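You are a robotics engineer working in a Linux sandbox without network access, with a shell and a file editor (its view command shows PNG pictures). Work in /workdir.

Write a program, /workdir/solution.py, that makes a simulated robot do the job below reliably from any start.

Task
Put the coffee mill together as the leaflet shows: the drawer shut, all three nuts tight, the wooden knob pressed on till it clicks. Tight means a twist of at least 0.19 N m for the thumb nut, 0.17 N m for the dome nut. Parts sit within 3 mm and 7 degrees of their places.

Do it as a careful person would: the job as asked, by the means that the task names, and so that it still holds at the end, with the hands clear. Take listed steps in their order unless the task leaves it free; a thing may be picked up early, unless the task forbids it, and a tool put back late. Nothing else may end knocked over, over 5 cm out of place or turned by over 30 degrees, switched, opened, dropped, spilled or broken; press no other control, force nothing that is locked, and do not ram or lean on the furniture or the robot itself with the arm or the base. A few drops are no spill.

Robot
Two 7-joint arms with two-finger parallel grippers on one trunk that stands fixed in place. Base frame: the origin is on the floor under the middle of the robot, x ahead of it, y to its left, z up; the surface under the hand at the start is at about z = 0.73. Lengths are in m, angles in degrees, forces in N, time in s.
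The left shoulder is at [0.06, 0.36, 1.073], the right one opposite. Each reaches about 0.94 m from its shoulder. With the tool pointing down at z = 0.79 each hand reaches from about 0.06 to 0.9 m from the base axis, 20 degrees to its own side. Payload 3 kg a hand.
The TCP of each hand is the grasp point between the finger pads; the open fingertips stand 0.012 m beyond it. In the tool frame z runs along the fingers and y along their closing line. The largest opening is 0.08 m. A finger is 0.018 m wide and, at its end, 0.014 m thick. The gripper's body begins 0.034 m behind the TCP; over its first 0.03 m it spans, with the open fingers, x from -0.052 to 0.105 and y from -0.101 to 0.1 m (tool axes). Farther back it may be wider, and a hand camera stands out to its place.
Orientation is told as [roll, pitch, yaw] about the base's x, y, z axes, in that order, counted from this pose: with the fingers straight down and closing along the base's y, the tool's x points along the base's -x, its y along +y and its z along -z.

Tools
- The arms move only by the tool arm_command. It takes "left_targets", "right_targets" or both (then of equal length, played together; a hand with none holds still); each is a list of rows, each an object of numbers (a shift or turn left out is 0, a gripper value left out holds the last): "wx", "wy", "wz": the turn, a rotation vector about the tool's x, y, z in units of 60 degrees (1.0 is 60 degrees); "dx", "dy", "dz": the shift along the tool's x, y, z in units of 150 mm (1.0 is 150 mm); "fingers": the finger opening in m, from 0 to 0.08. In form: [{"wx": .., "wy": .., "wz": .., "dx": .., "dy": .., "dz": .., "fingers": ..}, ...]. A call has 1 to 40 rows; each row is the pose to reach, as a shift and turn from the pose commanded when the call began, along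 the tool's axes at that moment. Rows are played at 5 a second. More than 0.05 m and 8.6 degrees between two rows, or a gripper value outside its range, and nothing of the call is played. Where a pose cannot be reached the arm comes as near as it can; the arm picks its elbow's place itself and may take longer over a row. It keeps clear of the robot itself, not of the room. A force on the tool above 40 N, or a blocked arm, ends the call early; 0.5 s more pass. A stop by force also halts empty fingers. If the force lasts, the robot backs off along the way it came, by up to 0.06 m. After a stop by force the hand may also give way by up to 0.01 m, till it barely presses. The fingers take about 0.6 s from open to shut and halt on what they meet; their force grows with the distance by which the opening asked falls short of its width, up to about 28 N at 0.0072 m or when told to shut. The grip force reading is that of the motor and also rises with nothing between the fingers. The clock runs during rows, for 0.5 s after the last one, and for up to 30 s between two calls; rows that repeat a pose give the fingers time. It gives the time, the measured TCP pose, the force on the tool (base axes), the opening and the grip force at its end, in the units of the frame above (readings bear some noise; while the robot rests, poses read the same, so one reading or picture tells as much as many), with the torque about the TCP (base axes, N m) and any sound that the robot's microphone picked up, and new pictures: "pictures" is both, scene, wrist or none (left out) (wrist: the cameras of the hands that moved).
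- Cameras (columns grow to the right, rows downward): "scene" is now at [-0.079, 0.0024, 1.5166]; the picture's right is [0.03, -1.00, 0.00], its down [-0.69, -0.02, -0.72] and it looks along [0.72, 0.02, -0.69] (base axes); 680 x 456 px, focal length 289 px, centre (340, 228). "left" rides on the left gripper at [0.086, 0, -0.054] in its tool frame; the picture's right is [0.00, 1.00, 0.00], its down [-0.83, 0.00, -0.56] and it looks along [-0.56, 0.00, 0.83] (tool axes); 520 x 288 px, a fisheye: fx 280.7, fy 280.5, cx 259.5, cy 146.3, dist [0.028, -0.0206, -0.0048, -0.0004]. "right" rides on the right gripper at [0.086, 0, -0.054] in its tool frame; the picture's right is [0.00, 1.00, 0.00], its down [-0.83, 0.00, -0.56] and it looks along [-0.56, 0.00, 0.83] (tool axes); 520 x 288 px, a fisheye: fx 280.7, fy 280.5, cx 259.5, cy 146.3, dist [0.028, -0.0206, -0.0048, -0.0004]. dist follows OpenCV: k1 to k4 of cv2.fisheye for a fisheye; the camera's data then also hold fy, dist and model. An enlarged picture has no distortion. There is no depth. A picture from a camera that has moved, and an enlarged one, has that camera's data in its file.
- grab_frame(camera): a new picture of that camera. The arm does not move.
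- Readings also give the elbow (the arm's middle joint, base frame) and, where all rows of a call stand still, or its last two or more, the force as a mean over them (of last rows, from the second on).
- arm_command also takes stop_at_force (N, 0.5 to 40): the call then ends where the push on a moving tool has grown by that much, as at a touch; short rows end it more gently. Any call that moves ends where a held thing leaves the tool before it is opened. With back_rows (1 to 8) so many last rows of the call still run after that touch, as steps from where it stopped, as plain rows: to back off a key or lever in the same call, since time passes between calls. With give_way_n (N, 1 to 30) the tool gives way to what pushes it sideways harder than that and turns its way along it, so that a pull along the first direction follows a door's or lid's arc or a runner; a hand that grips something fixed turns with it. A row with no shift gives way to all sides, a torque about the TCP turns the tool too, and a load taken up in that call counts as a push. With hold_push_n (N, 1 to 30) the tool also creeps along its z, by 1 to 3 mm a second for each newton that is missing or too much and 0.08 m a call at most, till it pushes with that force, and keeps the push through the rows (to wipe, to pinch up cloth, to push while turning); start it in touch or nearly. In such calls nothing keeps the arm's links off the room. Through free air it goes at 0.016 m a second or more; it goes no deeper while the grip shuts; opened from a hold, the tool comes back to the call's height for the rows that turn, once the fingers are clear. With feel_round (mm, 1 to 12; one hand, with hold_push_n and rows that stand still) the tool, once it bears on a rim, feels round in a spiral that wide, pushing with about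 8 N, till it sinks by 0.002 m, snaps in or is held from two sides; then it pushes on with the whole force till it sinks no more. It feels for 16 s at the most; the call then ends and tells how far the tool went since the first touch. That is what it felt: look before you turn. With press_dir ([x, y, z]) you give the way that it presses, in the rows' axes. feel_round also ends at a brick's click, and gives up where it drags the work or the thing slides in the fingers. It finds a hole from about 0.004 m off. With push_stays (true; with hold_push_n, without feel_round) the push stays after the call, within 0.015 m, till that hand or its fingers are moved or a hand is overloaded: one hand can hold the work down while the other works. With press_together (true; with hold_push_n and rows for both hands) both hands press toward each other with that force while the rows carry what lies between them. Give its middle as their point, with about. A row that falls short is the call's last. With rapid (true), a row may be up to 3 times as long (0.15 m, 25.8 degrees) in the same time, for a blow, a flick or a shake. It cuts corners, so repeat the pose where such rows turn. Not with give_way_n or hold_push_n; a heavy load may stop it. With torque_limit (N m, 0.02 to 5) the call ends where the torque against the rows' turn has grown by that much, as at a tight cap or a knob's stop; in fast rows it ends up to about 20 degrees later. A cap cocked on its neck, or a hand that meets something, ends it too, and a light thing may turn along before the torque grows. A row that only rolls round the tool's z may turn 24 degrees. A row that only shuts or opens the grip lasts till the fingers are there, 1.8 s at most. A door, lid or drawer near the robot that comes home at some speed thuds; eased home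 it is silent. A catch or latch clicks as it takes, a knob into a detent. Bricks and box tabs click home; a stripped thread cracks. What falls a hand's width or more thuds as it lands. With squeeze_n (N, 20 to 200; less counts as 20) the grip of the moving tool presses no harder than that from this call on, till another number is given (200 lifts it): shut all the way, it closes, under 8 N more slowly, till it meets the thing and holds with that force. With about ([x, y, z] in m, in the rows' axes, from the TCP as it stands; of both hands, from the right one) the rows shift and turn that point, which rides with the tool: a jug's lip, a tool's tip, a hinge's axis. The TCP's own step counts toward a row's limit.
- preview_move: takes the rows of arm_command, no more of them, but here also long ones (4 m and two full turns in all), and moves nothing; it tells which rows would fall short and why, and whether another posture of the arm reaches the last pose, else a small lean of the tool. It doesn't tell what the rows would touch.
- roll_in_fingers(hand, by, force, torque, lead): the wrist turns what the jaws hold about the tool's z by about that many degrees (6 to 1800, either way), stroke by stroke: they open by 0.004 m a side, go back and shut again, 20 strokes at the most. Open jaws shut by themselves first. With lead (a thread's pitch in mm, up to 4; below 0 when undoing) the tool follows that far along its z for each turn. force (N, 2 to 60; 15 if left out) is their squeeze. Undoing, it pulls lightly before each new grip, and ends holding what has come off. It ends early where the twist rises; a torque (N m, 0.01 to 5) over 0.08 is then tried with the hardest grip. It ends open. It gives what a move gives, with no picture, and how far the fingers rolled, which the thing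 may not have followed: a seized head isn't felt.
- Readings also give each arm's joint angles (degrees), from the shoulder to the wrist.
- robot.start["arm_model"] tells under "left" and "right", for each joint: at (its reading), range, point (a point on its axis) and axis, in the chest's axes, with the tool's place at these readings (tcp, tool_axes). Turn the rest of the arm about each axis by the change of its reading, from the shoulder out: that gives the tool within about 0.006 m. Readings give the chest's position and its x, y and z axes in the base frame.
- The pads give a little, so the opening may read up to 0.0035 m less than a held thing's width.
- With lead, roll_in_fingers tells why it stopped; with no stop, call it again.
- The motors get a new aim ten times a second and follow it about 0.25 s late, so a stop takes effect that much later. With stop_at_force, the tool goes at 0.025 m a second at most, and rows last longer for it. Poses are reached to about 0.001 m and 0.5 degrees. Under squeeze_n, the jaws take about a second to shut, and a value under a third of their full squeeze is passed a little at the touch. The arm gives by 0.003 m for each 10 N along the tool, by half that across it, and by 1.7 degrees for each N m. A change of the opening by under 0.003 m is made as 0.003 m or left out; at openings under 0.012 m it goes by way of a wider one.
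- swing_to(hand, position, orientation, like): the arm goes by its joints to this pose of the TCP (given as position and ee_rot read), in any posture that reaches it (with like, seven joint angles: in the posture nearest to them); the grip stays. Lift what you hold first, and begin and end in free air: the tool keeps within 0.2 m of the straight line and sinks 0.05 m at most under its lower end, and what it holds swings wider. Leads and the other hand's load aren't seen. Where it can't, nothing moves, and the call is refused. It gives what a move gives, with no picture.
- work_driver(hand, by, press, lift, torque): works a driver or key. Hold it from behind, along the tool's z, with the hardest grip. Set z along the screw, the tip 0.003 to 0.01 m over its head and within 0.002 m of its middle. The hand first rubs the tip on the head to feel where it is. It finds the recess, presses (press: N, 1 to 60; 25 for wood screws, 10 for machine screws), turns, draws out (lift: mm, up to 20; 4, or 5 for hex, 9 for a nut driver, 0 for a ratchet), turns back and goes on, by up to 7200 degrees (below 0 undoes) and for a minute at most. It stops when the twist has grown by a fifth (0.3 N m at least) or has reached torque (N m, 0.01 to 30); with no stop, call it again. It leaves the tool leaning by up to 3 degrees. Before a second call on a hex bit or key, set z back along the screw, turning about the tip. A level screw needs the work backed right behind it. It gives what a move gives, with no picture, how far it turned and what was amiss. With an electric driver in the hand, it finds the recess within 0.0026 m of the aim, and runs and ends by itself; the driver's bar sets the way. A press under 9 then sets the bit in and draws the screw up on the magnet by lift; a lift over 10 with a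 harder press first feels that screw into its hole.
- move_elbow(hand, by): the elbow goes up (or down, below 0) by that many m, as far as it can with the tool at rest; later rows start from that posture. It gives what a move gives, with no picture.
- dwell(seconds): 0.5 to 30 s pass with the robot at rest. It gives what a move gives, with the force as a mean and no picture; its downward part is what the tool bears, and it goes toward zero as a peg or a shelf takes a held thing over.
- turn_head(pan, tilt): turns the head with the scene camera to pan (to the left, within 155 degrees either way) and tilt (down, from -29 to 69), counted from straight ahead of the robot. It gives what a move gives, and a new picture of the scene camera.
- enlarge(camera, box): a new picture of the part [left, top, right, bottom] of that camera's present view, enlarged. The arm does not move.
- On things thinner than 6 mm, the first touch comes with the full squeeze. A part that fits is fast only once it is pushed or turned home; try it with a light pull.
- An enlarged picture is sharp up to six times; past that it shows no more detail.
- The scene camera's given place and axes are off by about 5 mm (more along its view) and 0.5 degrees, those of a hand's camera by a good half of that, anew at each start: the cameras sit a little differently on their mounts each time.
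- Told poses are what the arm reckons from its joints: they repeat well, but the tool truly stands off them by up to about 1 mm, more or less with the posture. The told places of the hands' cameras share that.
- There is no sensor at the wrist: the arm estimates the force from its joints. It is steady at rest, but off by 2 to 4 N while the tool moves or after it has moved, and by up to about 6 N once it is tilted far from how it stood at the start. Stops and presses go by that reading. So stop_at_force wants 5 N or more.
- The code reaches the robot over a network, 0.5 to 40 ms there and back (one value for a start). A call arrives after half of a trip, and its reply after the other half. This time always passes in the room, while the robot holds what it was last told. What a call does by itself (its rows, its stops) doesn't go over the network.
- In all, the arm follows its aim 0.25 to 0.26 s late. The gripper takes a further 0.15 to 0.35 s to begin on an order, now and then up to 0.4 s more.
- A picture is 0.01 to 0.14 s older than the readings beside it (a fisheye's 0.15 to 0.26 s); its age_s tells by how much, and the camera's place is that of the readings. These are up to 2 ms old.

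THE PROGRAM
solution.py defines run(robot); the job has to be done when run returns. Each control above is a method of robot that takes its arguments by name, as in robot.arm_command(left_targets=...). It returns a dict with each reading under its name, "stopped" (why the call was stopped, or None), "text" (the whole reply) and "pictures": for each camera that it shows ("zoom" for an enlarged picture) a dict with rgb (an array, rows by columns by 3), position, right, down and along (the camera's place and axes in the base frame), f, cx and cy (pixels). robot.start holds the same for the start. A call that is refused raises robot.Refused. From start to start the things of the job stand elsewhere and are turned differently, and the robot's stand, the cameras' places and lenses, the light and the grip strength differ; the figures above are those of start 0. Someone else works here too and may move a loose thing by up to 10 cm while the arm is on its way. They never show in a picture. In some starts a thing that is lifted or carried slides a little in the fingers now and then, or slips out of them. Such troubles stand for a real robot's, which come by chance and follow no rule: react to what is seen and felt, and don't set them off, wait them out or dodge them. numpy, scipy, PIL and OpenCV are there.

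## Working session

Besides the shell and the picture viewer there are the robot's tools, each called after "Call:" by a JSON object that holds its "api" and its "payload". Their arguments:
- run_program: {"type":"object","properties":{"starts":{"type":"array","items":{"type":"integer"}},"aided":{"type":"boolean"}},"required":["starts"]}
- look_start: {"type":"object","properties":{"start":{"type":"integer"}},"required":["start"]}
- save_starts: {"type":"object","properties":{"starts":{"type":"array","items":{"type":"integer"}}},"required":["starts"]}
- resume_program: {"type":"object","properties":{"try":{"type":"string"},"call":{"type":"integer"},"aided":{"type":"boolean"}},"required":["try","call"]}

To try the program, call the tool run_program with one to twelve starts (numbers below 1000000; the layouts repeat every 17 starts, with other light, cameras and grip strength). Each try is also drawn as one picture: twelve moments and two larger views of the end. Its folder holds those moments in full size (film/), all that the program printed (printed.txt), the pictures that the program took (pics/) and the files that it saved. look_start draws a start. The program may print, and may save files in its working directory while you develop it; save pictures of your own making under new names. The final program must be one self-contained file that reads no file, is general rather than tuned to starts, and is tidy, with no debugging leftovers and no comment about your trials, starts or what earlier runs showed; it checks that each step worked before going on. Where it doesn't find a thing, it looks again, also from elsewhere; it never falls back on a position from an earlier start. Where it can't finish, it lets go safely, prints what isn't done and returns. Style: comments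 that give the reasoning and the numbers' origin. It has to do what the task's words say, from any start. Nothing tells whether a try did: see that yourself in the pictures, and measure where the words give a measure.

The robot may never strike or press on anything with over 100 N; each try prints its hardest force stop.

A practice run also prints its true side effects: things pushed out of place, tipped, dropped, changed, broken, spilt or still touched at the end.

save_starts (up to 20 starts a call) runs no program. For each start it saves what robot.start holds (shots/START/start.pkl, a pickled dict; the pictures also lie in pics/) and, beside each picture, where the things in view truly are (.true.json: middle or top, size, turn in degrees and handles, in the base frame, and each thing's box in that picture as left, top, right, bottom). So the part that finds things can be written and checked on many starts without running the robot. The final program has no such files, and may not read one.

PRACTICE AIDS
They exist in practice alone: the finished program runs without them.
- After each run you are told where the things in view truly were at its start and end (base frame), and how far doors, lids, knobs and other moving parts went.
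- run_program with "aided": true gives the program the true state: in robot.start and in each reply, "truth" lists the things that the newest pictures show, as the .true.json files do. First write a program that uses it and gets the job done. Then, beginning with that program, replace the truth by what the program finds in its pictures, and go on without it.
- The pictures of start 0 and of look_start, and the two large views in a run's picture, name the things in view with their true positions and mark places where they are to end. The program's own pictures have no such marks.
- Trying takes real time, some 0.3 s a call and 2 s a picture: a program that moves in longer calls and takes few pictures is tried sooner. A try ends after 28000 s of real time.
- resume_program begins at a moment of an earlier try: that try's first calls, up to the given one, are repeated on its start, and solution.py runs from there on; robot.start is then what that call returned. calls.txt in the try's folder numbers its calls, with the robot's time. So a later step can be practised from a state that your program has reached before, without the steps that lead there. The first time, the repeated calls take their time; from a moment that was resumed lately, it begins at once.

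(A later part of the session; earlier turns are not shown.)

```bash
cd /workdir; cat src/85_steps.py src/90_run.py src/00_head.py
```

```text
# --------------------------------------------------------- the leaflet's steps

ARM_TOP, PIN_TOP = 8.3, 26.3  # mm over the crank's underside


class Job(Fitter):
    def get_ready(self):
        """Finds the parts, and how the two cameras sit on the hands."""
        bench = self.bench
        plans = self.survey()
        for hand, part in (self.left, bench.drawer), (self.right, bench.ring_burr):
            if part.lost:
                raise Astray(part)
            if hand.eye is hand.told_eye:
                self.use(hand)
                mount = self.calibrate(hand, part)
                for plan in plans[hand]:
                    plan.remount(mount)
        bench.confirm(sum(plans.values(), []), 6)
        if any(part.lost for part in bench.parts):
            self.survey()

    def place_case(self):
        bench, case, drawer = self.bench, self.bench.case, self.bench.drawer
        if not drawer.held:
            for part in case, drawer:
                if part.lost:
                    raise Astray(part)
            bench.site = bench.site or bench.choose_site(self.hands)
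            for part in bench.standing(case, drawer):
                if bench.in_the_way(part, bench.site, self.hands):
                    self.relay(part, self.hands)
            # There is seldom room to put the drawer aside, so the left hand keeps it meanwhile.
            self.take(drawer, self.grip_for(drawer, self.left))
        if case.lost:
            raise Astray(case)
        grips = find_grips(self.right, case, case.pose, bench.things(case), fitting=False)
        if not grips:
            raise Trouble("the case is out of reach")
        self.take(case, grips[0])
        self.set_down(self.right, bench.site)

    def insert_drawer(self):
        """The drawer has 0.6 mm of play a side, so it goes in with its left corner first."""
        case, drawer, hand = self.bench.case, self.bench.drawer, self.left

        def corner(x, y, yaw=0, z=12.5):  # the hand's pose that puts that corner here, 2.5 mm off the floor
            return hand.bearing(self.seat(x, y, z, yaw) @ Pose([-114.1 * MM, -54.35 * MM, 0]))

        if not drawer.held:
            self.take(drawer, self.grip_for(drawer, hand))
        drawer.goal = Pose(np.array(DRAWER_SEAT) * MM)
        self.use(hand)
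        self.measure(hand, case, [corner(54, 54, z=142), corner(4, 54, z=122)])
        self.bench.travel(hand, corner(-90, 52, -4), rest=LOOK_REST)
        self.check_load(hand)
        hand.go(corner(-69, 52, -4), stride=8 * MM, rest=1)
        for way in (-60.8, 52, -4), (-60.3, 56.2, -4), (-58, 56, -0.5), (-46, 54.35):
            hand.go(corner(*way), stride=3 * MM, stop_at_force=8)
        # The case slides at 3 N, less than the arm can feel, so the camera tells whether the drawer caught.
        hand.go(rest=LOOK_REST)
        view, spread = hand.look(self.seat(-65, 0, 50).p, 0.09), (2, 2, 0.5, 0, 0, 2)
        stayed = fit_shape([view], CASE, case.pose, spread, 3)
        pushed = best_fit([view], CASE, [self.seat(0, 0, 0, yaw) for yaw in range(-8, 9, 2)],
                          grid(np.arange(6, 21), np.arange(-4, 5), [0]) * MM @ case.pose.R.T, spread)
        if pushed.sure and pushed.support[0] > stayed.support[0] + 0.1 and flat(pushed.pose.p - case.pose.p) > 5 * MM:
            hand.go(corner(-90, 54.35), stride=8 * MM)
            case.pose = pushed.pose
            raise Trouble("the drawer caught on the case")
        hand.go(corner(4, 54.35), stride=5 * MM, stop_at_force=8)
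        hand.go(corner(4, 54.35, z=10))
        drawer.rest_on(case, hand.unload().pose)
        hand.set_fingers(hand.grip.hold.opening, 4)
        hand.go(hand.aim @ Pose(40 * MM * UP))

    def shut_drawer(self):
        """Pushes the drawer home by its knob, which stands 24.5 mm before its origin."""
        case, drawer, hand = self.bench.case, self.bench.drawer, self.left
        if not drawer.base:
            self.insert_drawer()
        self.use(hand)
        for _ in range(3):
            pose = self.find_in_mill(hand, drawer, 60)
            if not pose:
                raise Astray(drawer)
            drawer.pose = pose
            x = drawer.place.p[0] / MM
            if x > DRAWER_SEAT[0] - 1.5:
                return
            self.bench.travel(hand, self.before_drawer(x - 50, 78), fingers=0.0)
            hand.go(self.before_drawer(x - 50, 38), rest=2)
            hand.go(self.before_drawer(-102, 38), stride=5 * MM, stop_at_force=8)
            hand.go(self.before_drawer(-130, 38), self.before_drawer(-130, 130), fingers=WIDE)
            drawer.place = drawer.goal
        raise Trouble("the drawer does not shut")

    def sharpen_eyes(self):
        """The case is larger and plainer than the parts that the cameras were first set by."""
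        for hand in self.hands:
            self.use(hand)
            self.calibrate(hand, self.bench.case)

    def fit_burr(self, part, *heights):
        hand = self.right
        self.install(hand, part, self.find_case, lambda: self.facing(hand, 30, *(self.seat(0, 0, z).p for z in heights)))
        self.inspect(hand, part)

    def fit_hopper(self):
        hand, hopper = self.left, self.bench.hopper

        def locate(hand):
            over = self.seat(0, 0, HOPPER_SEAT + 160, 45) @ stance([0, 0, 0], 0, hopper.leans[0])
            self.measure(hand, self.bench.case, self.abreast(hand, over, 70 * MM))

        def way():  # the ears fit either way round
            yaw = min((45, 225), key=lambda yaw: abs(wrap(hand.bearing(self.seat(0, 0, 0, yaw)).yaw)))
            # It ends at the left of its play on the studs, as the crank's weight will tip the spindle to the right.
            return [self.seat(0, y, z, yaw) for y, z in ((0, SPINDLE_TIP), (0, STUD_TIP), (0.6, HOPPER_SEAT))]

        self.install(hand, hopper, locate, way)
        hand.go(hand.aim.raised(30 * MM), rest=LOOK_REST)
        self.inspect(hand, hopper)

    def fit_thumb_nut(self, nut, stud, turner):
        """The nuts stand on the left, so the left hand sets both on; only the right one can turn the far one."""
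        case = self.bench.case
        # The strokes swing the hand 45 degrees either way from facing the spindle, clear of the hopper.
        yaw = case.pose.yaw + heading(-np.array(stud)) + 45

        def locate(hand):
            tip = self.seat(*stud, STUD_TIP).p
            self.measure(hand, case, self.both_sides(hand, tip, TABLE + 0.15, yaw), reach=3, focus=(tip, 0.04))

        def way():  # it drops 5 mm over the stud, and the thread takes it the last 6
            return self.facing(self.left, yaw, *(self.seat(*stud, z).p for z in (STUD_TIP, NUT_SEAT + 6)))

        def gauge():  # at 0.35 N m the whole mill follows the nut; the camera tells its turn to 0.5 degrees
            guesses = [case.pose.swung(-angle * UP, self.seat(*stud, 0).p) for angle in range(0, 81, 2)]
            fit = best_fit([self.sight(turner, case)], CASE, guesses, np.zeros((1, 3)), (1, 1, 0, 0, 0, 2))
            if not fit.sure:
                return np.nan
            case.pose = fit.pose
            return -case.pose.yaw / 1.5

        if not nut.base:
            self.install(self.left, nut, locate, way)
        self.use(turner)
        locate(turner)
        self.screw_down(turner, nut, self.seat(*stud, NUT_SEAT).p, yaw, gauge)
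        self.inspect(turner, nut)

    def fit_on_spindle(self, part, z):
        hand, hopper = self.right, self.bench.hopper

        def way():
            points = [self.on_spindle(height) for height in (SPINDLE_TIP, SHOULDER, z)]
            if z < BRIDGE_TOP:  # the bush draws the spindle along into the hopper's bore
                points[2:] = [hopper.pose.at(UP * (height - HOPPER_SEAT) * MM) for height in (BRIDGE_TOP, z)]
            return self.facing(hand, 30, *points)

        self.install(hand, part, self.find_spindle, way)
        self.inspect(hand, part)

    def on_pin(self, z):
        """A point of the crank's pin, z mm over the crank's underside."""
        return self.bench.crank.pose.at(np.array([0, -CRANK_THROW, z]) * MM)

    def find_crank(self, hand):
        """Measures the crank, and its pin from close by."""
        crank, pin = self.bench.crank, self.on_pin(ARM_TOP)
        level = self.hover(hand, pin, self.seat(0, 0, CRANK_SEAT + PIN_TOP + 30).p[2])
        stations = [stance([*pin[:2], level], crank.pose.yaw + yaw) for yaw in (150, 30)]
        wide, close = self.sights_in_mill(hand, crank, stations, (pin, 28 * MM))
        fit = best_fit(wide, CRANK, hanging(self.seat(0, 0, CRANK_SEAT)), grid([-2, 0, 2], [-2, 0, 2], [0]) * MM, (2,) * 6)
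        fit = fit_shape(wide + close, CRANK, fit.pose, (2,) * 6, 2)
        if not fit.sure or np.linalg.norm(fit.pose.p - self.seat(0, 0, CRANK_SEAT + 1).p) > 4 * MM:
            raise Astray(crank)
        crank.pose = fit.pose

    def fit_crank(self):
        """The crank goes on whichever way the spindle's square happens to face, and is then turned to the right."""
        case, cone, crank, hand = self.bench.case, self.bench.cone_burr, self.bench.crank, self.right

        def locate(hand):
            views, spread = self.find_spindle(hand, case.pose.yaw + 90), (0.3, 0.3, 0.5, 0, 0, 20)
            fits = [fit_shape(views, SQUARE, upright(cone.pose.p, yaw), spread, 0.8) for yaw in range(0, 90, 10)]
            cone.pose = fit_shape(views, SQUARE, max(fits, key=lambda fit: sum(fit.support)).pose, spread, 0.8).pose

        def way():
            yaw = case.pose.yaw + wrap(cone.pose.yaw - case.pose.yaw, 90)
            return [upright(self.on_spindle(z), yaw) for z in (SPINDLE_TIP, SQUARE_TOP, CRANK_SEAT)]

        if not crank.base:
            self.put(hand, crank, locate, way)
            home = self.seat(0, 0, CRANK_SEAT)
            hand.go(*[hand.aim.swung(UP * angle, home.p) for angle in np.linspace(0, wrap(home.yaw - hand.load.yaw), 16)])
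            self.let_go(hand)
            crank.rest_on(case, crank.pose)
        self.use(hand)
        self.find_crank(hand)

    def fit_dome_nut(self):
        """The spindle turns freely, so the right hand stops the crank while the left one turns the nut.

        It does not grip it: held a degree askew, the crank would stall the nut short of its seat.
        """
        bench, nut, crank, left, right = self.bench, self.bench.dome_nut, self.bench.crank, self.left, self.right

        def gauge():  # the twist reaches the resting right hand as a push across the crank
            push = -np.dot(right.read("mean force"), crank.pose.R[:, 0])
            return push * CRANK_THROW * MM / PROOF if left.gap < NUT_OPENING - 3 * MM else 0.0

        def astride(yaw, x):  # leaning far out leaves the left hand room; the pads span the crank's droop
            return self.seat(0, 0, CRANK_SEAT, yaw) @ stance(np.array([x, 4 - CRANK_THROW, -2]) * MM, 90, 60)

        if not nut.base:  # it drops over the spindle's tip, and the thread takes it the last 5 mm
            self.install(right, nut, self.find_spindle,
                         lambda: self.facing(right, 30, self.on_spindle(SPINDLE_TIP), self.on_spindle(DOME_SEAT + 5)))
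        self.use(right)
        self.find_crank(right)
        bench.travel(right, astride(crank.place.yaw, 0) @ Pose(40 * MM * UP), fingers=30 * MM)
        try:
            if not right.go(astride(crank.place.yaw, 0), stride=5 * MM, stop_at_force=10):
                raise Trouble("the right hand did not get astride the crank")
            right.go(*[astride(yaw, 9) for yaw in np.linspace(crank.place.yaw, 0, 10)], rest=2)
            crank.pose = self.seat(0, 0, CRANK_SEAT)
            yaw = crank.pose.yaw - 45
            self.measure(left, nut, [stance(nut.pose.p + 0.05 * UP, yaw - back) for back in (90, 0)], WIDE, reach=3, rise=3)
            self.screw_down(left, nut, np.array([*nut.pose.p[:2], self.seat(0, 0, DOME_SEAT).p[2]]), yaw, gauge)
        finally:
            right.go(right.aim @ Pose([0, 4 * MM, 0]), right.aim @ Pose([0, 4 * MM, 50 * MM]), stride=10 * MM)
        bench.travel(left, stance(nut.pose.p + [-0.03, 0.2, 0.09], -90))
        self.use(right)
        self.find_crank(right)
        if crank.pose.tilt > 4:
            raise Trouble("the dome nut does not hold the crank level")
        nut.pose = upright(crank.pose.at(ARM_TOP * MM * UP))
        self.inspect(right, nut)

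    def fit_knob(self):
        bench, knob, hand = self.bench, self.bench.knob, self.right
        yaw = bench.crank.pose.yaw + 90
        if not knob.base:  # it slides on freely till close over the crank's arm
            self.link.sounds = ""
            self.put(hand, knob, self.find_crank, lambda: self.facing(hand, yaw, self.on_pin(PIN_TOP), self.on_pin(ARM_TOP + 4)))
            knob.rest_on(bench.case, hand.load)
        elif "snap" not in self.link.sounds:
            self.use(hand)
            self.find_crank(hand)
            knob.pose = upright(self.on_pin(ARM_TOP + 1), yaw)
            self.take(knob, Grip(hand, knob.holds[0], Pose(knob.holds[0].point)), lift=0)
        if hand.part:
            self.press_knob()
        self.use(hand)
        self.find_crank(hand)
        knob.pose = upright(self.on_pin(ARM_TOP))
        knob.goal = knob.place
        self.inspect(hand, knob)

    def press_knob(self):
        left, right = self.left, self.right
        # The pin stands 19 mm out over the case's foot, so the left hand keeps the mill from tipping.
        rest = self.seat(0, 58, CASE_TOP + 15) @ stance([0, 0, 0], -90, 35)
        start = right.aim
        try:
            self.bench.travel(left, rest.raised(15 * MM), fingers=0.0)
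            left.go(rest.raised(-2 * MM), stride=3 * MM, stop_at_force=8)
            for force in range(6, 31, 4):  # a push fit takes 5 to 25 N
                if "snap" not in self.link.sounds:
                    right.go(rest=8, hold_push_n=force)
            right.go(start.raised(right.aim.p[2] - start.p[2]), stride=2 * MM, rest=1)  # the crank turns under the push
        finally:
            if right.part:
                self.let_go(right)
            left.go(left.aim.raised(45 * MM), stride=10 * MM)
        self.bench.knob.pose = upright(self.on_pin(ARM_TOP))
        if "snap" not in self.link.sounds:
            raise Trouble("the knob did not click")

    def steps(self):
        """(what it does, the part that it finishes, how, with what)"""
        bench, (near, far) = self.bench, self.bench.thumb_nuts
        return [("finding the parts", None, self.get_ready),
                ("setting up the case", bench.case, self.place_case),
                ("shutting the drawer in the case", bench.drawer, self.shut_drawer),
                ("checking the cameras", None, self.sharpen_eyes),
                ("fitting the ring burr", bench.ring_burr, self.fit_burr, bench.ring_burr, CASE_TOP + 1, RING_SEAT),
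                ("fitting the cone burr", bench.cone_burr, self.fit_burr, bench.cone_burr, RING_TOP + 1, RING_SEAT + 2, CONE_SEAT),
                ("fitting the hopper", bench.hopper, self.fit_hopper),
                ("tightening the near thumb nut", near, self.fit_thumb_nut, near, STUDS["near"], self.left),
                ("tightening the far thumb nut", far, self.fit_thumb_nut, far, STUDS["far"], self.right),
                ("fitting the brass bush", bench.bush, self.fit_on_spindle, bench.bush, BUSH_SEAT),
                ("fitting the setting ring", bench.setting_ring, self.fit_on_spindle, bench.setting_ring, SETTING_SEAT),
                ("fitting the steel collar", bench.collar, self.fit_on_spindle, bench.collar, COLLAR_SEAT),
                ("fitting the crank", bench.crank, self.fit_crank),
                ("tightening the dome nut", bench.dome_nut, self.fit_dome_nut),
                ("pressing the knob on", bench.knob, self.fit_knob),
                ("checking that the drawer is still shut", None, self.shut_drawer)]

    def lift_hands(self):
        for hand in self.hands:
            if not hand.part:
                hand.set_fingers(max(hand.gap, NUT_OPENING), 3)
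            hand.go(hand.aim.raised(30 * MM), stride=10 * MM)
            if not hand.reaches(hand.pose, FULL_STRETCH):  # a straight arm follows no rows but those that bend it
                hand.go(hand.pose.shifted(40 * MM * unit(hand.shoulder - hand.wrist(hand.pose))))

    def recover(self, trouble):
        """Sets down what the hands hold, except the drawer, and looks for a part that has gone astray."""
        self.lift_hands()
        for hand in self.hands:
            if hand.part not in (None, self.bench.drawer):
                self.put_back(hand)
        if isinstance(trouble, Astray):
            self.search(trouble.part)

    def attempt(self, step, *arguments):
        """Does a step, up to eight times over."""
        trouble = None
        for _ in range(8):
            try:
                if trouble:
                    print(f"Trying again: {trouble}.")
                    self.recover(trouble)
                return step(*arguments)
            except Trouble as error:
                trouble = error
        raise trouble

    def withdraw(self):
        """Sets down what the hands still hold, and takes them clear of the work."""
        for hand in self.hands:
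            if hand.part:
                self.put_back(hand)
        for hand in self.hands:
            self.bench.park(hand)


def run(robot):
    job = Job(robot)
    steps = job.steps()
    try:
        while steps:
            _, part, *step = steps[0]
            job.attempt(*step)
            steps.pop(0)
            if part:
                part.done = True
        print("The coffee mill is put together.")
    except Trouble as trouble:
        print(f"Giving up: {trouble}. Not done: {'; '.join(step[0] for step in steps)}.")
    try:
        job.attempt(job.withdraw)
    except Trouble as trouble:
        print(f"The hands are not clear: {trouble}.")
import cv2
import numpy as np
from scipy.spatial.transform import Rotation

MM = 0.001
UP = np.array([0.0, 0.0, 1.0])
```

```bash
cd /workdir; cat src/80_mill.py src/50_hand.py
```

```text
# ------------------------------------------------------------ work on the mill
# Heights are in mm over the case's foot, as measured on the parts and on the finished mill.

CASE_TOP, RING_SEAT, RING_TOP, CONE_SEAT, HOPPER_SEAT, NUT_SEAT, STUD_TIP = 85, 69, 93, 63, 85, 90, 101
BRIDGE_TOP, BUSH_SEAT, SETTING_SEAT, COLLAR_SEAT, CRANK_SEAT, DOME_SEAT = 132, 127, 140, 148, 158.5, 166.5
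SHOULDER, SQUARE_TOP, SPINDLE_TIP = 159, 166.3, 177  # of the spindle
DRAWER_SEAT = (-65, 0, 10)
NUT_OPENING = 31 * MM  # the nuts are 24 mm across
PITCH = 1 * MM
TIGHT = 0.23  # N m: a fifth more than the task asks
PROOF = 0.3  # N m on the crank, whose reading scatters by 0.05


def hanging(home):
    """The crank's poses on the spindle. Till the dome nut is tight, it droops over the collar's edge by 11 degrees."""
    return [home @ upright([0, 0, 0], yaw) @ Pose().swung([droop, 0, 0], np.array([0, -9 * MM, 0]))
            for yaw, droop in grid(np.arange(-50, 51, 2.5), [0, 4, 8, 11.5])]


class Fitter(Handler):
    def seat(self, x, y, z, yaw=0):
        return self.bench.case.pose @ upright(np.array([x, y, z]) * MM, yaw)

    def on_spindle(self, z):
        return self.bench.cone_burr.pose.at(UP * (z - CONE_SEAT) * MM)

    def before_drawer(self, x, z):
        """A hand's pose in front of the case, leaning so that only the fingertips come near it."""
        return self.seat(x, 0, z) @ stance([0, 0, 0], 0, 25)

    def find_case(self, hand):
        case = self.bench.case
        self.measure(hand, case, self.both_sides(hand, case.pose.p, TABLE + 0.15, -30 * hand.outward))

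    def sights_in_mill(self, hand, part, stations, focus):
        """Measures the case from these stations. Gives the views of it, and close ones of a part in it."""
        wide, close = [], []
        for station in stations:
            wide += self.sights(hand, self.bench.case, [station], WIDE)
            close.append(self.sight(hand, part, focus=focus))
        self.refit(self.bench.case, wide)
        return wide, close

    def find_spindle(self, hand, yaw=30):
        """Measures the case, the hopper and the spindle's upper end, which all have play. Gives the close views."""
        cone, tip = self.bench.cone_burr, self.on_spindle(SPINDLE_TIP)
        stations = self.both_sides(hand, tip, tip[2] + 30 * MM, yaw)
        wide, close = self.sights_in_mill(hand, cone, stations, (tip - 15 * MM * UP, 25 * MM))
        if not self.bench.bush.base:
            self.refit(self.bench.hopper, wide, reach=1)
        cone.pose = upright(self.seat(0, 0, CONE_SEAT).p, cone.pose.yaw)
        self.refit(cone, close, reach=2)
        return close

    def find_in_mill(self, hand, part, reach=6):
        """Where a part is that may have stopped up to `reach` mm short of its goal; None if it is not there."""
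        bench, shape = self.bench, part.shape
        out = -bench.case.pose.R[:, 0] if part is bench.drawer else UP
        middle = (bench.case.pose @ part.goal).at(shape.middle) + out * reach / 2 * MM
        if part is bench.drawer:
            stations = self.abreast(hand, self.before_drawer(-150, 130), 60 * MM)
        else:
            least = middle[2] + shape.high[2] - shape.middle[2] + (30 + reach / 2) * MM
            stations = self.both_sides(hand, middle, least, -30 * hand.outward)
        _, views = self.sights_in_mill(hand, part, stations, (middle, shape.radius + reach / 2 * MM))
        guesses, tilt = (hanging(self.seat(0, 0, CRANK_SEAT)), 2) if part is bench.crank else ([bench.case.pose @ part.goal], 0)
        fit = best_fit(views, shape, guesses, np.outer(np.arange(-7, reach + 1) * MM, out), (2, 2, 2, tilt, tilt, 2))
        return fit.pose if fit.sure else None

    def inspect(self, hand, part):
        """Looks whether a part in the mill sits where it was put; if in doubt, from two more sides."""
        fit = fit_shape([self.sight(hand, part)], part.shape, part.pose, (1, 1, 3, 0, 0, 1), 2.5)
        if not fit.sure or np.linalg.norm(fit.pose.p - part.pose.p) > SEATED:
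            pose = self.find_in_mill(hand, part)
            if not pose or np.linalg.norm(pose.p - part.pose.p) > SEATED:
                raise Astray(part)

    def facing(self, hand, yaw, *points):
        """The poses of the held round part at these points, with the hand at this yaw."""
        return [upright(point, yaw + hand.held.yaw) for point in points]

    def put(self, hand, part, locate, way):
        """Fetches a part and lowers it along `way()`, which rests on what `locate(hand)` measures.

        The mill is measured while the hand is still empty and sees more of it.
        """
        case, grip = self.bench.case, self.grip_for(part, hand)
        self.use(hand)
        locate(hand)
        self.take(part, grip)
        part.goal = case.pose.inverse() @ way()[-1]
        self.bench.travel(hand, hand.bearing(way()[0], 17), rest=LOOK_REST)
        if not self.unmoved(hand, case):
            self.find_case(hand)
            self.bench.travel(hand, hand.bearing(way()[0], 17), rest=LOOK_REST)
        if not (self.check_load(hand) and (self.lower(hand, *way()) or self.peck(hand, way()[-1]))):
            raise Trouble(f"the {part.name} did not go in as it was held")

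    def install(self, hand, part, locate, way):
        """Puts a part on and lets it go; if it is on already, only measures the mill anew."""
        if part.base:
            self.use(hand)
            locate(hand)
        else:
            self.put(hand, part, locate, way)
            self.let_go(hand)
            part.base, part.place = self.bench.case, part.goal

    def strokes(self, hand, count):
        """Shuts, turns a quarter clockwise, opens and turns back, so many times: thrice as fast as the arm's own roll."""
        poses = [hand.aim @ upright([0, 0, 0], -angle) for angle in np.linspace(0, 90, 5)]
        rows = hand.rows(poses[:1], 0.0) + hand.rows(poses[1:]) + hand.rows(poses[-1:], NUT_OPENING) + hand.rows(poses[-2::-1])
        if self.link.call("arm_command", **{hand.side + "_targets": rows * count})["stopped"]:
            hand.aim = hand.pose
            raise Trouble("the hand was stopped while it turned a nut")

    def run_down(self, hand, nut, seat):
        """Runs a nut down its thread till it is close over its seat. Gives the height that is left.

        seat: the hand's pose on the seated nut, at the yaw at which strokes begin.
        """
        hold = nut.holds[0]
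        foot = upright(seat.p - hold.point)
        height = nut.pose.p[2] - foot.p[2]
        self.bench.travel(hand, seat.raised(height + 20 * MM), fingers=NUT_OPENING)
        for _ in range(14):
            hand.go(seat.raised(height), stride=5 * MM, rest=LOOK_REST, fingers=NUT_OPENING)
            fit = best_fit([self.sight(hand, nut)], nut.shape, [foot], np.outer(np.arange(-1, 10, 0.5) * MM, UP),
                           (0.2, 0.2, 2, 0, 0, 0), 1)
            if fit.sure:
                height = max(0, fit.pose.p[2] - foot.p[2])
            nut.pose = foot.raised(height)
            hand.set_fingers(0.0, 1)
            if abs(hand.gap - hold.width) > 4 * MM:
                raise Astray(nut)
            # The camera tells the nut's height to 1 mm. Plain strokes on a seated nut would turn the whole mill.
            count = min(4, int(4 * (height - 1.7 * MM) / PITCH))
            if count < 1:
                return height
            hand.go(hand.aim.raised(-1 * MM))  # a push of 3 N makes the thread take
            self.strokes(hand, count)
            height -= count * PITCH / 4
        raise Trouble(f"the {nut.name} does not take its thread")

    def wrench(self, hand, gauge):
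        """Turns a nut on with the hardest grip till the gauge has risen by 1. Tells whether it did.

        Past its seat a nut takes 0.02 N m a degree, so the steps begin small. They grow, as slick pads creep in slow ones.
        """
        hand.set_fingers(0.0, 6)
        start, zero = hand.aim, gauge()
        for angle in np.cumsum([4, 6, 9, 13, 18]):
            hand.go(start @ upright([0, 0, 0], -angle), rest=LOOK_REST)
            risen = gauge() - zero
            if not risen <= 1:
                break
        return risen > 1

    def screw_down(self, hand, nut, foot, yaw, gauge):
        """Screws a nut down onto the point `foot` and tightens it, with strokes that begin at this yaw.

        The arm's own roll feels the seat, but its reading drifts by 0.15 N m and slick pads slip unfelt. So the twist
        is proved on the work, by `gauge()`: a reading that rises by 1 under a twist that is surely enough.
        """
        seat = stance(foot + nut.holds[0].point, yaw)
        height, felt, proved = self.run_down(hand, nut, seat), 0, False

        def turn_back():
            point = seat.p + max(0, height) * UP
            hand.go(stance(point, hand.aim.yaw), fingers=NUT_OPENING, rest=3)
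            hand.go(stance(point, yaw), rest=LOOK_REST)
            reading = gauge()
            if np.isnan(reading):
                raise Astray(self.bench.case)
            return reading

        zero = turn_back()
        while not proved and felt < 3 and height > -2 * MM:
            reply = self.link.call("roll_in_fingers", hand=hand.side, by=80, force=15, torque=TIGHT)
            felt = felt + 1 if "torque asked for" in (reply["stopped"] or "") else 0
            hand.aim, height = hand.pose, height - PITCH * 80 / 360
            reading = turn_back()
            if reading - zero <= 1 and (felt or height < -1 * MM):
                proved = self.wrench(hand, gauge)
                reading = turn_back()
            proved, zero = proved or reading - zero > 1, reading
        nut.pose = upright([*nut.pose.p[:2], foot[2]])
        hand.go(hand.aim.raised(30 * MM), stride=10 * MM, rest=LOOK_REST)
        if not proved and felt < 3:
            print(f"The {nut.name} was turned till the fingers slipped, but its twist could not be measured.")

    def search(self, part):
        """Looks for a part: in the mill if it was lost there, else on the table."""
        case, hand = self.bench.case, self.empty_hands()[0]
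        if part.done and part.base:  # what has been fitted goes where the case goes
            part = case
        part.lost = True
        if part.goal and flat(part.pose.p - (case.pose @ part.goal).p) < 60 * MM:
            part.pose = case.pose @ part.goal
            self.use(hand)
            pose = self.find_in_mill(hand, part, 60)
            if pose:  # one that has stuck higher up is taken again from there
                part.rest_on(case if pose.p[2] - part.pose.p[2] < 3 * MM else None, pose)
                part.lost = False
                return
        if part.pose:
            part.rest_on(None, upright([*part.pose.p[:2], TABLE], part.pose.yaw))
        self.survey(part.pose and part.pose.p)


# ------------------------------------------------------------------ the hands
# A hand's frame is the tool's turned upside down: at the TCP, x away from the
# camera, y along the closing line, z up the fingers. Upright, it is the base's frame yawed.

TO_TOOL = np.array([-1.0, 1.0, -1.0])
# From shoulder to wrist the arm is 0.719 m long; it moves finely only short of that.
STRETCH, FULL_STRETCH = 0.695, 0.712
WIDE = 0.08  # the jaws' largest opening


class Trouble(Exception):
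    """Something did not go as planned."""


class Astray(Trouble):
    """A part is not where it was believed to be."""

    def __init__(self, part):
        super().__init__(f"the {part.name} was not where it should be")
        self.part = part


def lattice(x0, x1, y0, y1, z0, z1, step=14):
    """Points in a box (mm), near enough to each other that no part fits between them."""
    spans = (x0, x1), (y0, y1), (z0, z1)
    return grid(*(np.linspace(a, b, int(np.ceil(abs(b - a) / step)) + 1) for a, b in spans)) * MM


# The palm, the box on its front, the camera, the wrist and its bulge, as the other hand's camera sees them.
HAND_BODY = np.vstack([lattice(-20, 20, -101, 101, 34, 34), lattice(-26, 26, -101, 101, 62, 114, 26),
                       lattice(28, 52, -20, 20, 44, 84, 20), lattice(-108, -70, -14, 14, 42, 84, 21),
                       lattice(-48, 48, -48, 48, 110, 210, 32), lattice(-33, 33, -92, -70, 115, 155, 22)])


def hand_points(gap):
    half = gap / 2 / MM
    fingers = [lattice(-10, 10, side * half, side * (half + thick), low, high)
               for side in (1, -1) for thick, low, high in ((14, -12, 8), (26, 20, 34))]
    return np.vstack([HAND_BODY, *fingers])


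class Link:
    """The robot, with its latest readings and what it has heard."""

    def __init__(self, robot):
        self.robot, self.readings, self.sounds = robot, robot.start, ""

    def call(self, name, **arguments):
        try:
            reply = getattr(self.robot, name)(**arguments)
        except self.robot.Refused as refusal:
            raise Trouble(f"the robot refused a call ({refusal})") from None
        if "clock" in reply:
            self.readings = reply
        self.sounds += str(reply.get("heard") or "")
        return reply


def stance(point, yaw, lean=0.0):
    """A hand's pose; lean tips the fingers forward, away from the camera."""
    return Pose(point, yawed(yaw) @ turn([0, -lean, 0]))


class Hand:
    def __init__(self, link, side):
        self.link, self.side = link, side
        self.outward = 1 if side == "left" else -1
        self.shoulder = np.array([0.06, 0.36 * self.outward, 1.073])
        picture = link.robot.start["pictures"][side]
        self.lens = picture
        self.eye = self.told_eye = self.pose.inverse() @ told_camera(picture)
        self.aim = self.pose  # the pose last commanded, from which rows are counted
        self.part = self.grip = self.held = None  # what it holds, how, and that part's pose in the hand's frame

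    def read(self, name):
        return self.link.readings[f"{self.side}_{name}"]

    @property
    def pose(self):
        return Pose(self.read("position"), Rotation.from_euler("xyz", self.read("ee_rot"), degrees=True).as_matrix())

    @property
    def gap(self):
        return self.read("finger_gap")

    @property
    def load(self):
        return self.pose @ self.held

    def bearing(self, pose, above=0.0):
        """The hand's pose that has its load at this pose, or so many mm above it."""
        return (pose @ self.held.inverse()).raised(above * MM)

    def unwound(self, yaw):
        """The yaw within the full turn whose middle is that of the last joint, 70 degrees inward."""
        middle = -70 * self.outward
        return middle + wrap(yaw - middle)

    def split(self, pose):
        """An orientation as a yaw followed by a tilt."""
        tilt = unit(np.cross(UP, pose.R[:, 2])) * pose.tilt
        return self.unwound(heading((turn(-tilt) @ pose.R)[:, 0])), tilt

    def wrist(self, pose, bend=0.0):
        """The middle of the wrist: 207 mm up the tool, and 88 mm off it toward the forearm (see arm_model).

        bend: how high over the shoulder the forearm's line passes; 0 with the arm stretched.
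        """
        way = pose.local(self.shoulder + bend * UP) * [1, 1, 0]
        return pose.at(0.207 * UP + 0.088 * unit(way))

    def reaches(self, pose, stretch=STRETCH):
        """Whether the arm takes a pose with its elbow up. There is a wall at the table's right end, at y = -0.6."""
        wrist = self.wrist(pose)
        # The last joint goes from -119 to 209 degrees. Near its stops the arm helps out by swinging its elbow aside.
        roll = (heading(pose.p - self.shoulder) - self.split(pose)[0]) * self.outward
        return np.linalg.norm(wrist - self.shoulder) < stretch and wrist[1] > -0.45 and -108 < roll < 196

    def between(self, start, goal, stride):
        """Poses from start to goal, within a row's limits: 50 mm and 8.6 degrees, or 24 of pure roll."""
        (yaw0, tilt0), (yaw1, tilt1) = self.split(start), self.split(goal)
        swing = np.hypot(yaw1 - yaw0, np.linalg.norm(tilt1 - tilt0))
        shift = np.linalg.norm(goal.p - start.p)
        rolls = shift < 1e-9 and max(start.tilt, goal.tilt) < 1e-4
        # A stop acts 0.25 s late and the arm gives 3 mm for 10 N: sinking 12 mm a row, a hit stays under 90 N.
        sink = (start.p[2] - goal.p[2]) / (12 * MM)
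        count = int(np.ceil(max(shift / stride, sink, swing / (20 if rolls else 7.5)) - 1e-6))
        return [Pose(start.p + s * (goal.p - start.p),
                     turn(tilt0 + s * (tilt1 - tilt0)) @ yawed(yaw0 + s * (yaw1 - yaw0)))
                for s in np.arange(1, count + 1) / count]

    def rows(self, poses, fingers=None):
        back, rows = self.aim.inverse(), []
        for pose in poses:
            step = back @ pose
            values = np.r_[step.p * TO_TOOL / 0.15, turn_vector(step.R) * TO_TOOL / 60]
            rows.append(dict(zip(("dx", "dy", "dz", "wx", "wy", "wz"), map(float, values))))
            if fingers is not None:
                rows[-1]["fingers"] = min(float(fingers), WIDE)
        return rows

    def go(self, *goals, stride=40 * MM, rest=0, fingers=None, **options):
        """Through the goals, then `rest` rows at the last one. Tells whether nothing stopped it."""
        poses, start = [], self.aim
        for goal in goals:
            poses += self.between(start, goal, stride)
            start = goal
        poses += [start] * rest
        while poses:
            batch, poses = poses[:40], poses[40:]
            reply = self.link.call("arm_command", **{self.side + "_targets": self.rows(batch, fingers)}, **options)
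            self.aim = batch[-1]
            # A stop, a pose out of reach and a steady push all leave the aim where the hand is.
            if reply["stopped"] or "hold_push_n" in options or self.miss(self.aim)[0] > 6 * MM:
                self.aim = self.pose
            if self.part and (self.gap < 1.5 * MM or "left the tool" in (reply["stopped"] or "")):
                raise Astray(self.unload())
            if reply["stopped"]:
                return False
        return True

    def raise_elbow(self):
        """Turns of the wrist walk the elbow sideways bit by bit, and there is a wall on the right."""
        ahead = unit((self.wrist(self.pose) - self.shoulder) * [1, 1, 0])
        if abs(np.cross(ahead, self.read("elbow") - self.shoulder)[2]) > 55 * MM:
            self.link.call("move_elbow", hand=self.side, by=0.2)

    def unload(self):
        part, self.part = self.part, None
        part.pose, part.held = self.load, False
        return part

    def trim(self, goal, point=(0, 0, 0), within=0.3 * MM):
        """Brings a point of the hand (given in its frame) to where the goal puts it, seen from above.

        The joints stick and then slip past their aim by a few tenths of a mm, so only
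        part of the error is taken out at a time.
        """
        for _ in range(5):
            error = self.pose.at(point) - goal.at(point)
            if flat(error) < within:
                break
            self.aim = self.aim.shifted(0.6 * error * [1, 1, 0])
            if not self.go(goal, rest=1):
                break

    def set_fingers(self, gap, rows=5, **options):
        return self.go(rest=rows, fingers=gap, **options)

    def miss(self, goal):
        """How far the hand is from a pose: m and degrees."""
        return (float(np.linalg.norm(goal.p - self.pose.p)),
                float(np.linalg.norm(turn_vector(goal.R @ self.pose.R.T))))

    def fisheye(self, points):
        seen = (self.pose @ self.eye).local(points)
        aside = np.linalg.norm(seen[:, :2], axis=1, keepdims=True)
        angle = np.minimum(np.arctan2(aside, seen[:, 2:]), 1.2)
        angle = angle * np.polyval([*self.lens["dist"][::-1], 1], angle ** 2)
        lens = self.lens
        return [lens["cx"], lens["cy"]] + [lens["f"], lens["fy"]] * angle * seen[:, :2] / np.maximum(aside, 1e-9)

    def look(self, middle, radius, screens=()):
        """An enlarged view of a ball of space. The hand must have rested: pictures lag by 0.26 s."""
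        size = np.array(self.lens["rgb"].shape[1::-1])
        pixel = self.fisheye(np.array([middle]))[0]
        # Past six times (a box of 48 pixels) an enlargement gains nothing.
        half = np.clip(self.lens["f"] * radius / np.linalg.norm(middle - self.pose.at(self.eye.p)), 24, 190)
        pixel = np.clip(pixel, 12, size - 12)
        corners = np.clip([pixel - half, pixel + half], 0, size).round().astype(int)
        picture = self.link.call("enlarge", camera=self.side, box=corners.ravel().tolist())["pictures"]["zoom"]
        # The camera's axes come with more digits than the hand's angles.
        hand = Pose(self.pose.p, told_camera(picture).R @ self.told_eye.R.T)
        own = [(gripper_shape(self.gap), Pose())] + ([(self.part.shape, self.held)] if self.part else [])
        return View(picture, hand @ self.eye, [*screens, *((shape, hand @ pose) for shape, pose in own)])
```

```bash
cd /workdir; cat src/40_fit.py; cat dev/off.py; cat dev/lg.sh; ls runs | tail -30; df -h /workdir | tail -1; free -m
```

```text
# ------------------------------------------------------------- fitting models

class Fit:
    """pose: where the shape is; support: in each view, the share of its edges found there."""

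    def __init__(self, pose, support, mount):
        self.pose, self.support, self.mount = pose, support, mount
        # A true fit finds 0.7 to 0.95 of the edges, less in glare or grain; a false one 0.15 to 0.3.
        self.sure = min(support) > 0.4 and np.mean(support) > 0.5


def fit_shape(views, shape, pose, spread, reach, mount_spread=(0,) * 6):
    """Moves a shape till its edges lie on those of the pictures.

    spread: how far the pose may be off (x, y, z in mm, three turns in degrees; 0 holds it).
    reach: mm within which edges are first sought; it narrows to 0.4 mm.
    mount_spread: the same for the camera on its mount, which is then fitted too.
    """
    spread = np.r_[spread, mount_spread].astype(float)
    cameras = [view.camera for view in views]
    moved, mount, support = np.zeros(12), Pose(), [0.0] * len(views)
    rounds = int(np.ceil(np.log(max(reach, 0.4) / 0.4) / np.log(1.5)))
    for reach in [reach, *np.geomspace(reach, 0.4, rounds + 1)]:
        slopes, gaps, weights, owners = [], [], [], []
        for k, view in enumerate(views):
            view.camera = cameras[k] @ mount
            points, pixels, normals = view.outline(shape, pose)
            if len(points) < 8:
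                continue
            points = pose.at(points)
            seen = view.camera.local(points)
            scale = view.f / seen[:, 2] * MM
            fine = scale.mean()
            offset, strength = view.find_edges(pixels, normals, max(reach * fine, 2.5), reach * fine / 6)
            # How far each edge point goes along its normal for each mm or degree of change.
            pull = np.c_[normals, -np.sum(normals * seen[:, :2], axis=1) / seen[:, 2]]
            push = pull @ view.camera.R.T
            slopes.append(np.c_[push, np.radians(np.cross((points - pose.p) / MM, push)),
                                -pull, -np.radians(np.cross(seen / MM, pull))])
            gaps.append(offset / scale)
            # Grain makes edges up to 0.015 strong. A picture counts as 30 points good to a pixel.
            weights.append(np.clip((strength - 0.015) / 0.08, 0, 1) * min(1, 30 / len(points)) * min(fine, 16) ** 2)
            owners.append(np.c_[np.full(len(points), k), strength, np.maximum(0.3, 1.5 / scale)])
        if not slopes:
            break
        slopes, gaps, weights = np.vstack(slopes) * spread, np.concatenate(gaps), np.concatenate(weights)
        step = np.zeros(12)
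        for _ in range(8):
            trust = weights / (1 + ((slopes @ step - gaps) / max(0.12, reach / 4)) ** 2)
            step = np.linalg.solve(slopes.T @ (slopes * trust[:, None]) + np.eye(12), slopes.T @ (trust * gaps) - moved)
        moved += step
        change = step * spread * np.tile([MM, MM, MM, 1, 1, 1], 2)
        pose, mount = pose.nudged(change[:6]), mount @ Pose().nudged(change[6:])
        owner, strength, near = np.vstack(owners).T
        found = (abs(slopes @ step - gaps) < near) & (strength > 0.025)
        support = [float(found[owner == k].mean()) if (owner == k).any() else 0.0 for k in range(len(views))]
    for view, camera in zip(views, cameras):
        view.camera = camera
    return Fit(pose, support, mount)


def best_fit(views, shape, guesses, shifts, spread, reach=3):
    """Fits a shape from that one of the guesses, with that one of the shifts, at which it lies best on edges."""
    scores = np.array([sum(view.match(shape, pose, shifts, 0.4 * reach * MM) for view in views) for pose in guesses])
    guess, shift = np.unravel_index(scores.argmax(), scores.shape)
    return fit_shape(views, shape, guesses[guess].shifted(shifts[shift]), spread, reach)


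def fit_mount(views, shape, pose):
    """Fits a shape that stands on the table, and with it the camera's place on its mount, which may be 10 mm off."""
    steps = np.arange(-18, 19, 2) * MM
    guesses = [pose.swung(UP * angle, pose.at(shape.middle)) for angle in ([0] if shape.round else [-2, 0, 2])]
    fits = [best_fit([view], shape, guesses, grid(steps, steps, steps), (3, 3, 3, 0, 0, 2), 4) for view in views]
    # The shape's own error is the same in all views in the base's axes, the camera's in the camera's.
    shares = np.array([np.c_[np.eye(3)[:, :2], view.camera.R] for view in views])
    shifts = np.array([fit.pose.p - pose.p for fit in fits])
    trust = np.array([fit.support for fit in fits]) ** 2
    for _ in range(5):
        errors = np.linalg.lstsq(np.vstack(shares * trust[..., None]), np.concatenate(shifts * trust), rcond=None)[0]
        trust = 1 / np.hypot(1, np.linalg.norm(shares @ errors - shifts, axis=1, keepdims=True) / MM)
    rough = Pose(-errors[2:])
    for view in views:
        view.camera = view.camera @ rough
    start = upright(pose.p + [*errors[:2], 0], fits[trust.argmax()].pose.yaw)
    fit = fit_shape(views, shape, start, (4, 4, 0, 0.1, 0.1, 3), 3, (3, 3, 4, 0.4, 0.4, 0.4))
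    return Fit(fit.pose, fit.support, rough @ fit.mount)
# offline: the modules and helpers with a fake robot
import sys,glob,pickle,types
exec(''.join(open(f).read() for f in sorted(glob.glob('/workdir/src/[0-9]*.py')))+open('/workdir/dev/dbg.py').read())
import json
def fake(start):
    r=types.SimpleNamespace(); r.start=pickle.load(open(f'/workdir/shots/{start}/start.pkl','rb'))
    T={}
    for f in glob.glob(f'/workdir/shots/{start}/pics/*.true.json')+glob.glob(f'/workdir/shots/{start}/*.true.json'):
        d=json.load(open(f)); d=d if isinstance(d,list) else d.get('things',d)
        for t in d: T[(t['name'],tuple(t['centre']))]=t
    r.start['truth']=list(T.values()); return r
def state(run,k):
    st=pickle.load(open(f'/workdir/runs/{run}/state_{k}.pkl','rb')); B=Bench()
    for i,(p,(a,b,c,d)) in enumerate(zip(B.parts,st['parts'])):
        p.place,p.held,p.base,p.done=upk(a),b,B.case if c else None,d; p.lost=a is None
        if 'more' in st: p.lost,p.goal=st['more'][i][0],upk(st['more'][i][1])
    return st,B
def pic(run,n,st,side=1,screens=()):
    f=f'/workdir/runs/{run}/pics/{n:03d}_zoom.json'; j=json.load(open(f)); j['rgb']=cv2.imread(f[:-4]+'png')[...,::-1].copy()
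    return View(j,told_camera(j)@upk(st['hands'][side][5]).inverse()@upk(st['hands'][side][0]),screens)
def show(rows,name='sheet',cols=4,size=400):
    ims=[]
    for v,items,tag in rows:
        im=(255*(v.rgb/255.)**0.7).astype(np.uint8).copy()
        for sh,po in items:
            _,px,n=v.outline(sh,po)
            for p in px: cv2.circle(im,tuple(np.round(p*16).astype(int)),12,(0,255,255),-1,cv2.LINE_AA,4)
        im=cv2.resize(im[::-1,::-1,::-1].copy(),(size,size),interpolation=cv2.INTER_AREA); cv2.putText(im,tag,(4,14),0,0.45,(0,255,255),1); ims.append(im)
    while len(ims)%cols: ims.append(0*ims[0])
    cv2.imwrite(f'/workdir/pics/{name}.png',np.vstack([np.hstack(ims[i:i+cols]) for i in range(0,len(ims),cols)]))
BYNAME={v:[sh for sh in SHAPES.values() if NAMES[id(sh)]==v][0] for v in set(NAMES.values())}
def rec(run,n):
    png,cam,f,c,scr,gap,hp=pickle.load(open(f'/workdir/runs/{run}/r{n:04d}.pkl','rb'))
    v=View({'rgb':cv2.imdecode(png,1),'f':f,'cx':c[0],'cy':c[1]},upk(cam),[(BYNAME[a],upk(b)) for a,b in scr if a]+[(gripper_shape(gap),upk(hp))]); v.hand=upk(hp); v.n=n
    return v
def recs(run): return sorted(int(os.path.basename(f)[1:5]) for f in glob.glob(f'/workdir/runs/{run}/r[0-9]*.pkl'))
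#!/bin/bash
# lg.sh RUN_START FROM_STEP FIRST LAST [WIDTH]: a compact piece of a log
sed -n "/^#$2 /,\$p" /workdir/runs/$1/printed.txt | grep -v '^ *$' | grep -v elbow | sed -e 's/ r\[-\?0.0, -\?0.0, / y/; s/ d\[[^]]*\]//; s/ stopped in row/ row/; s/(\(left\|right\) hand)//' | awk '{k=$2 substr($3,1,5)} $1 ~ /^fit/ && k==p {next} {p=k; print}' | sed -n "$3,$4p" | cut -c1-${5:-190}
032_start15
033_start0
033_start1
033_start12
033_start2
033_start3
033_start4
034_start12
035_start12
036_start12
037_start12
038_start12
039_start0
040_start12
040_start3
041_start3
042_start3
043_start12
044_start0
044_start1
044_start10
044_start11
044_start13
044_start2
044_start4
044_start5
044_start6
044_start7
044_start8
044_start9
/dev/vda        252G  4.8G   77G   6% /
               total        used        free      shared  buff/cache   available
Mem:            3984         361        3321          13         534        3623
Swap:              0           0           0
```

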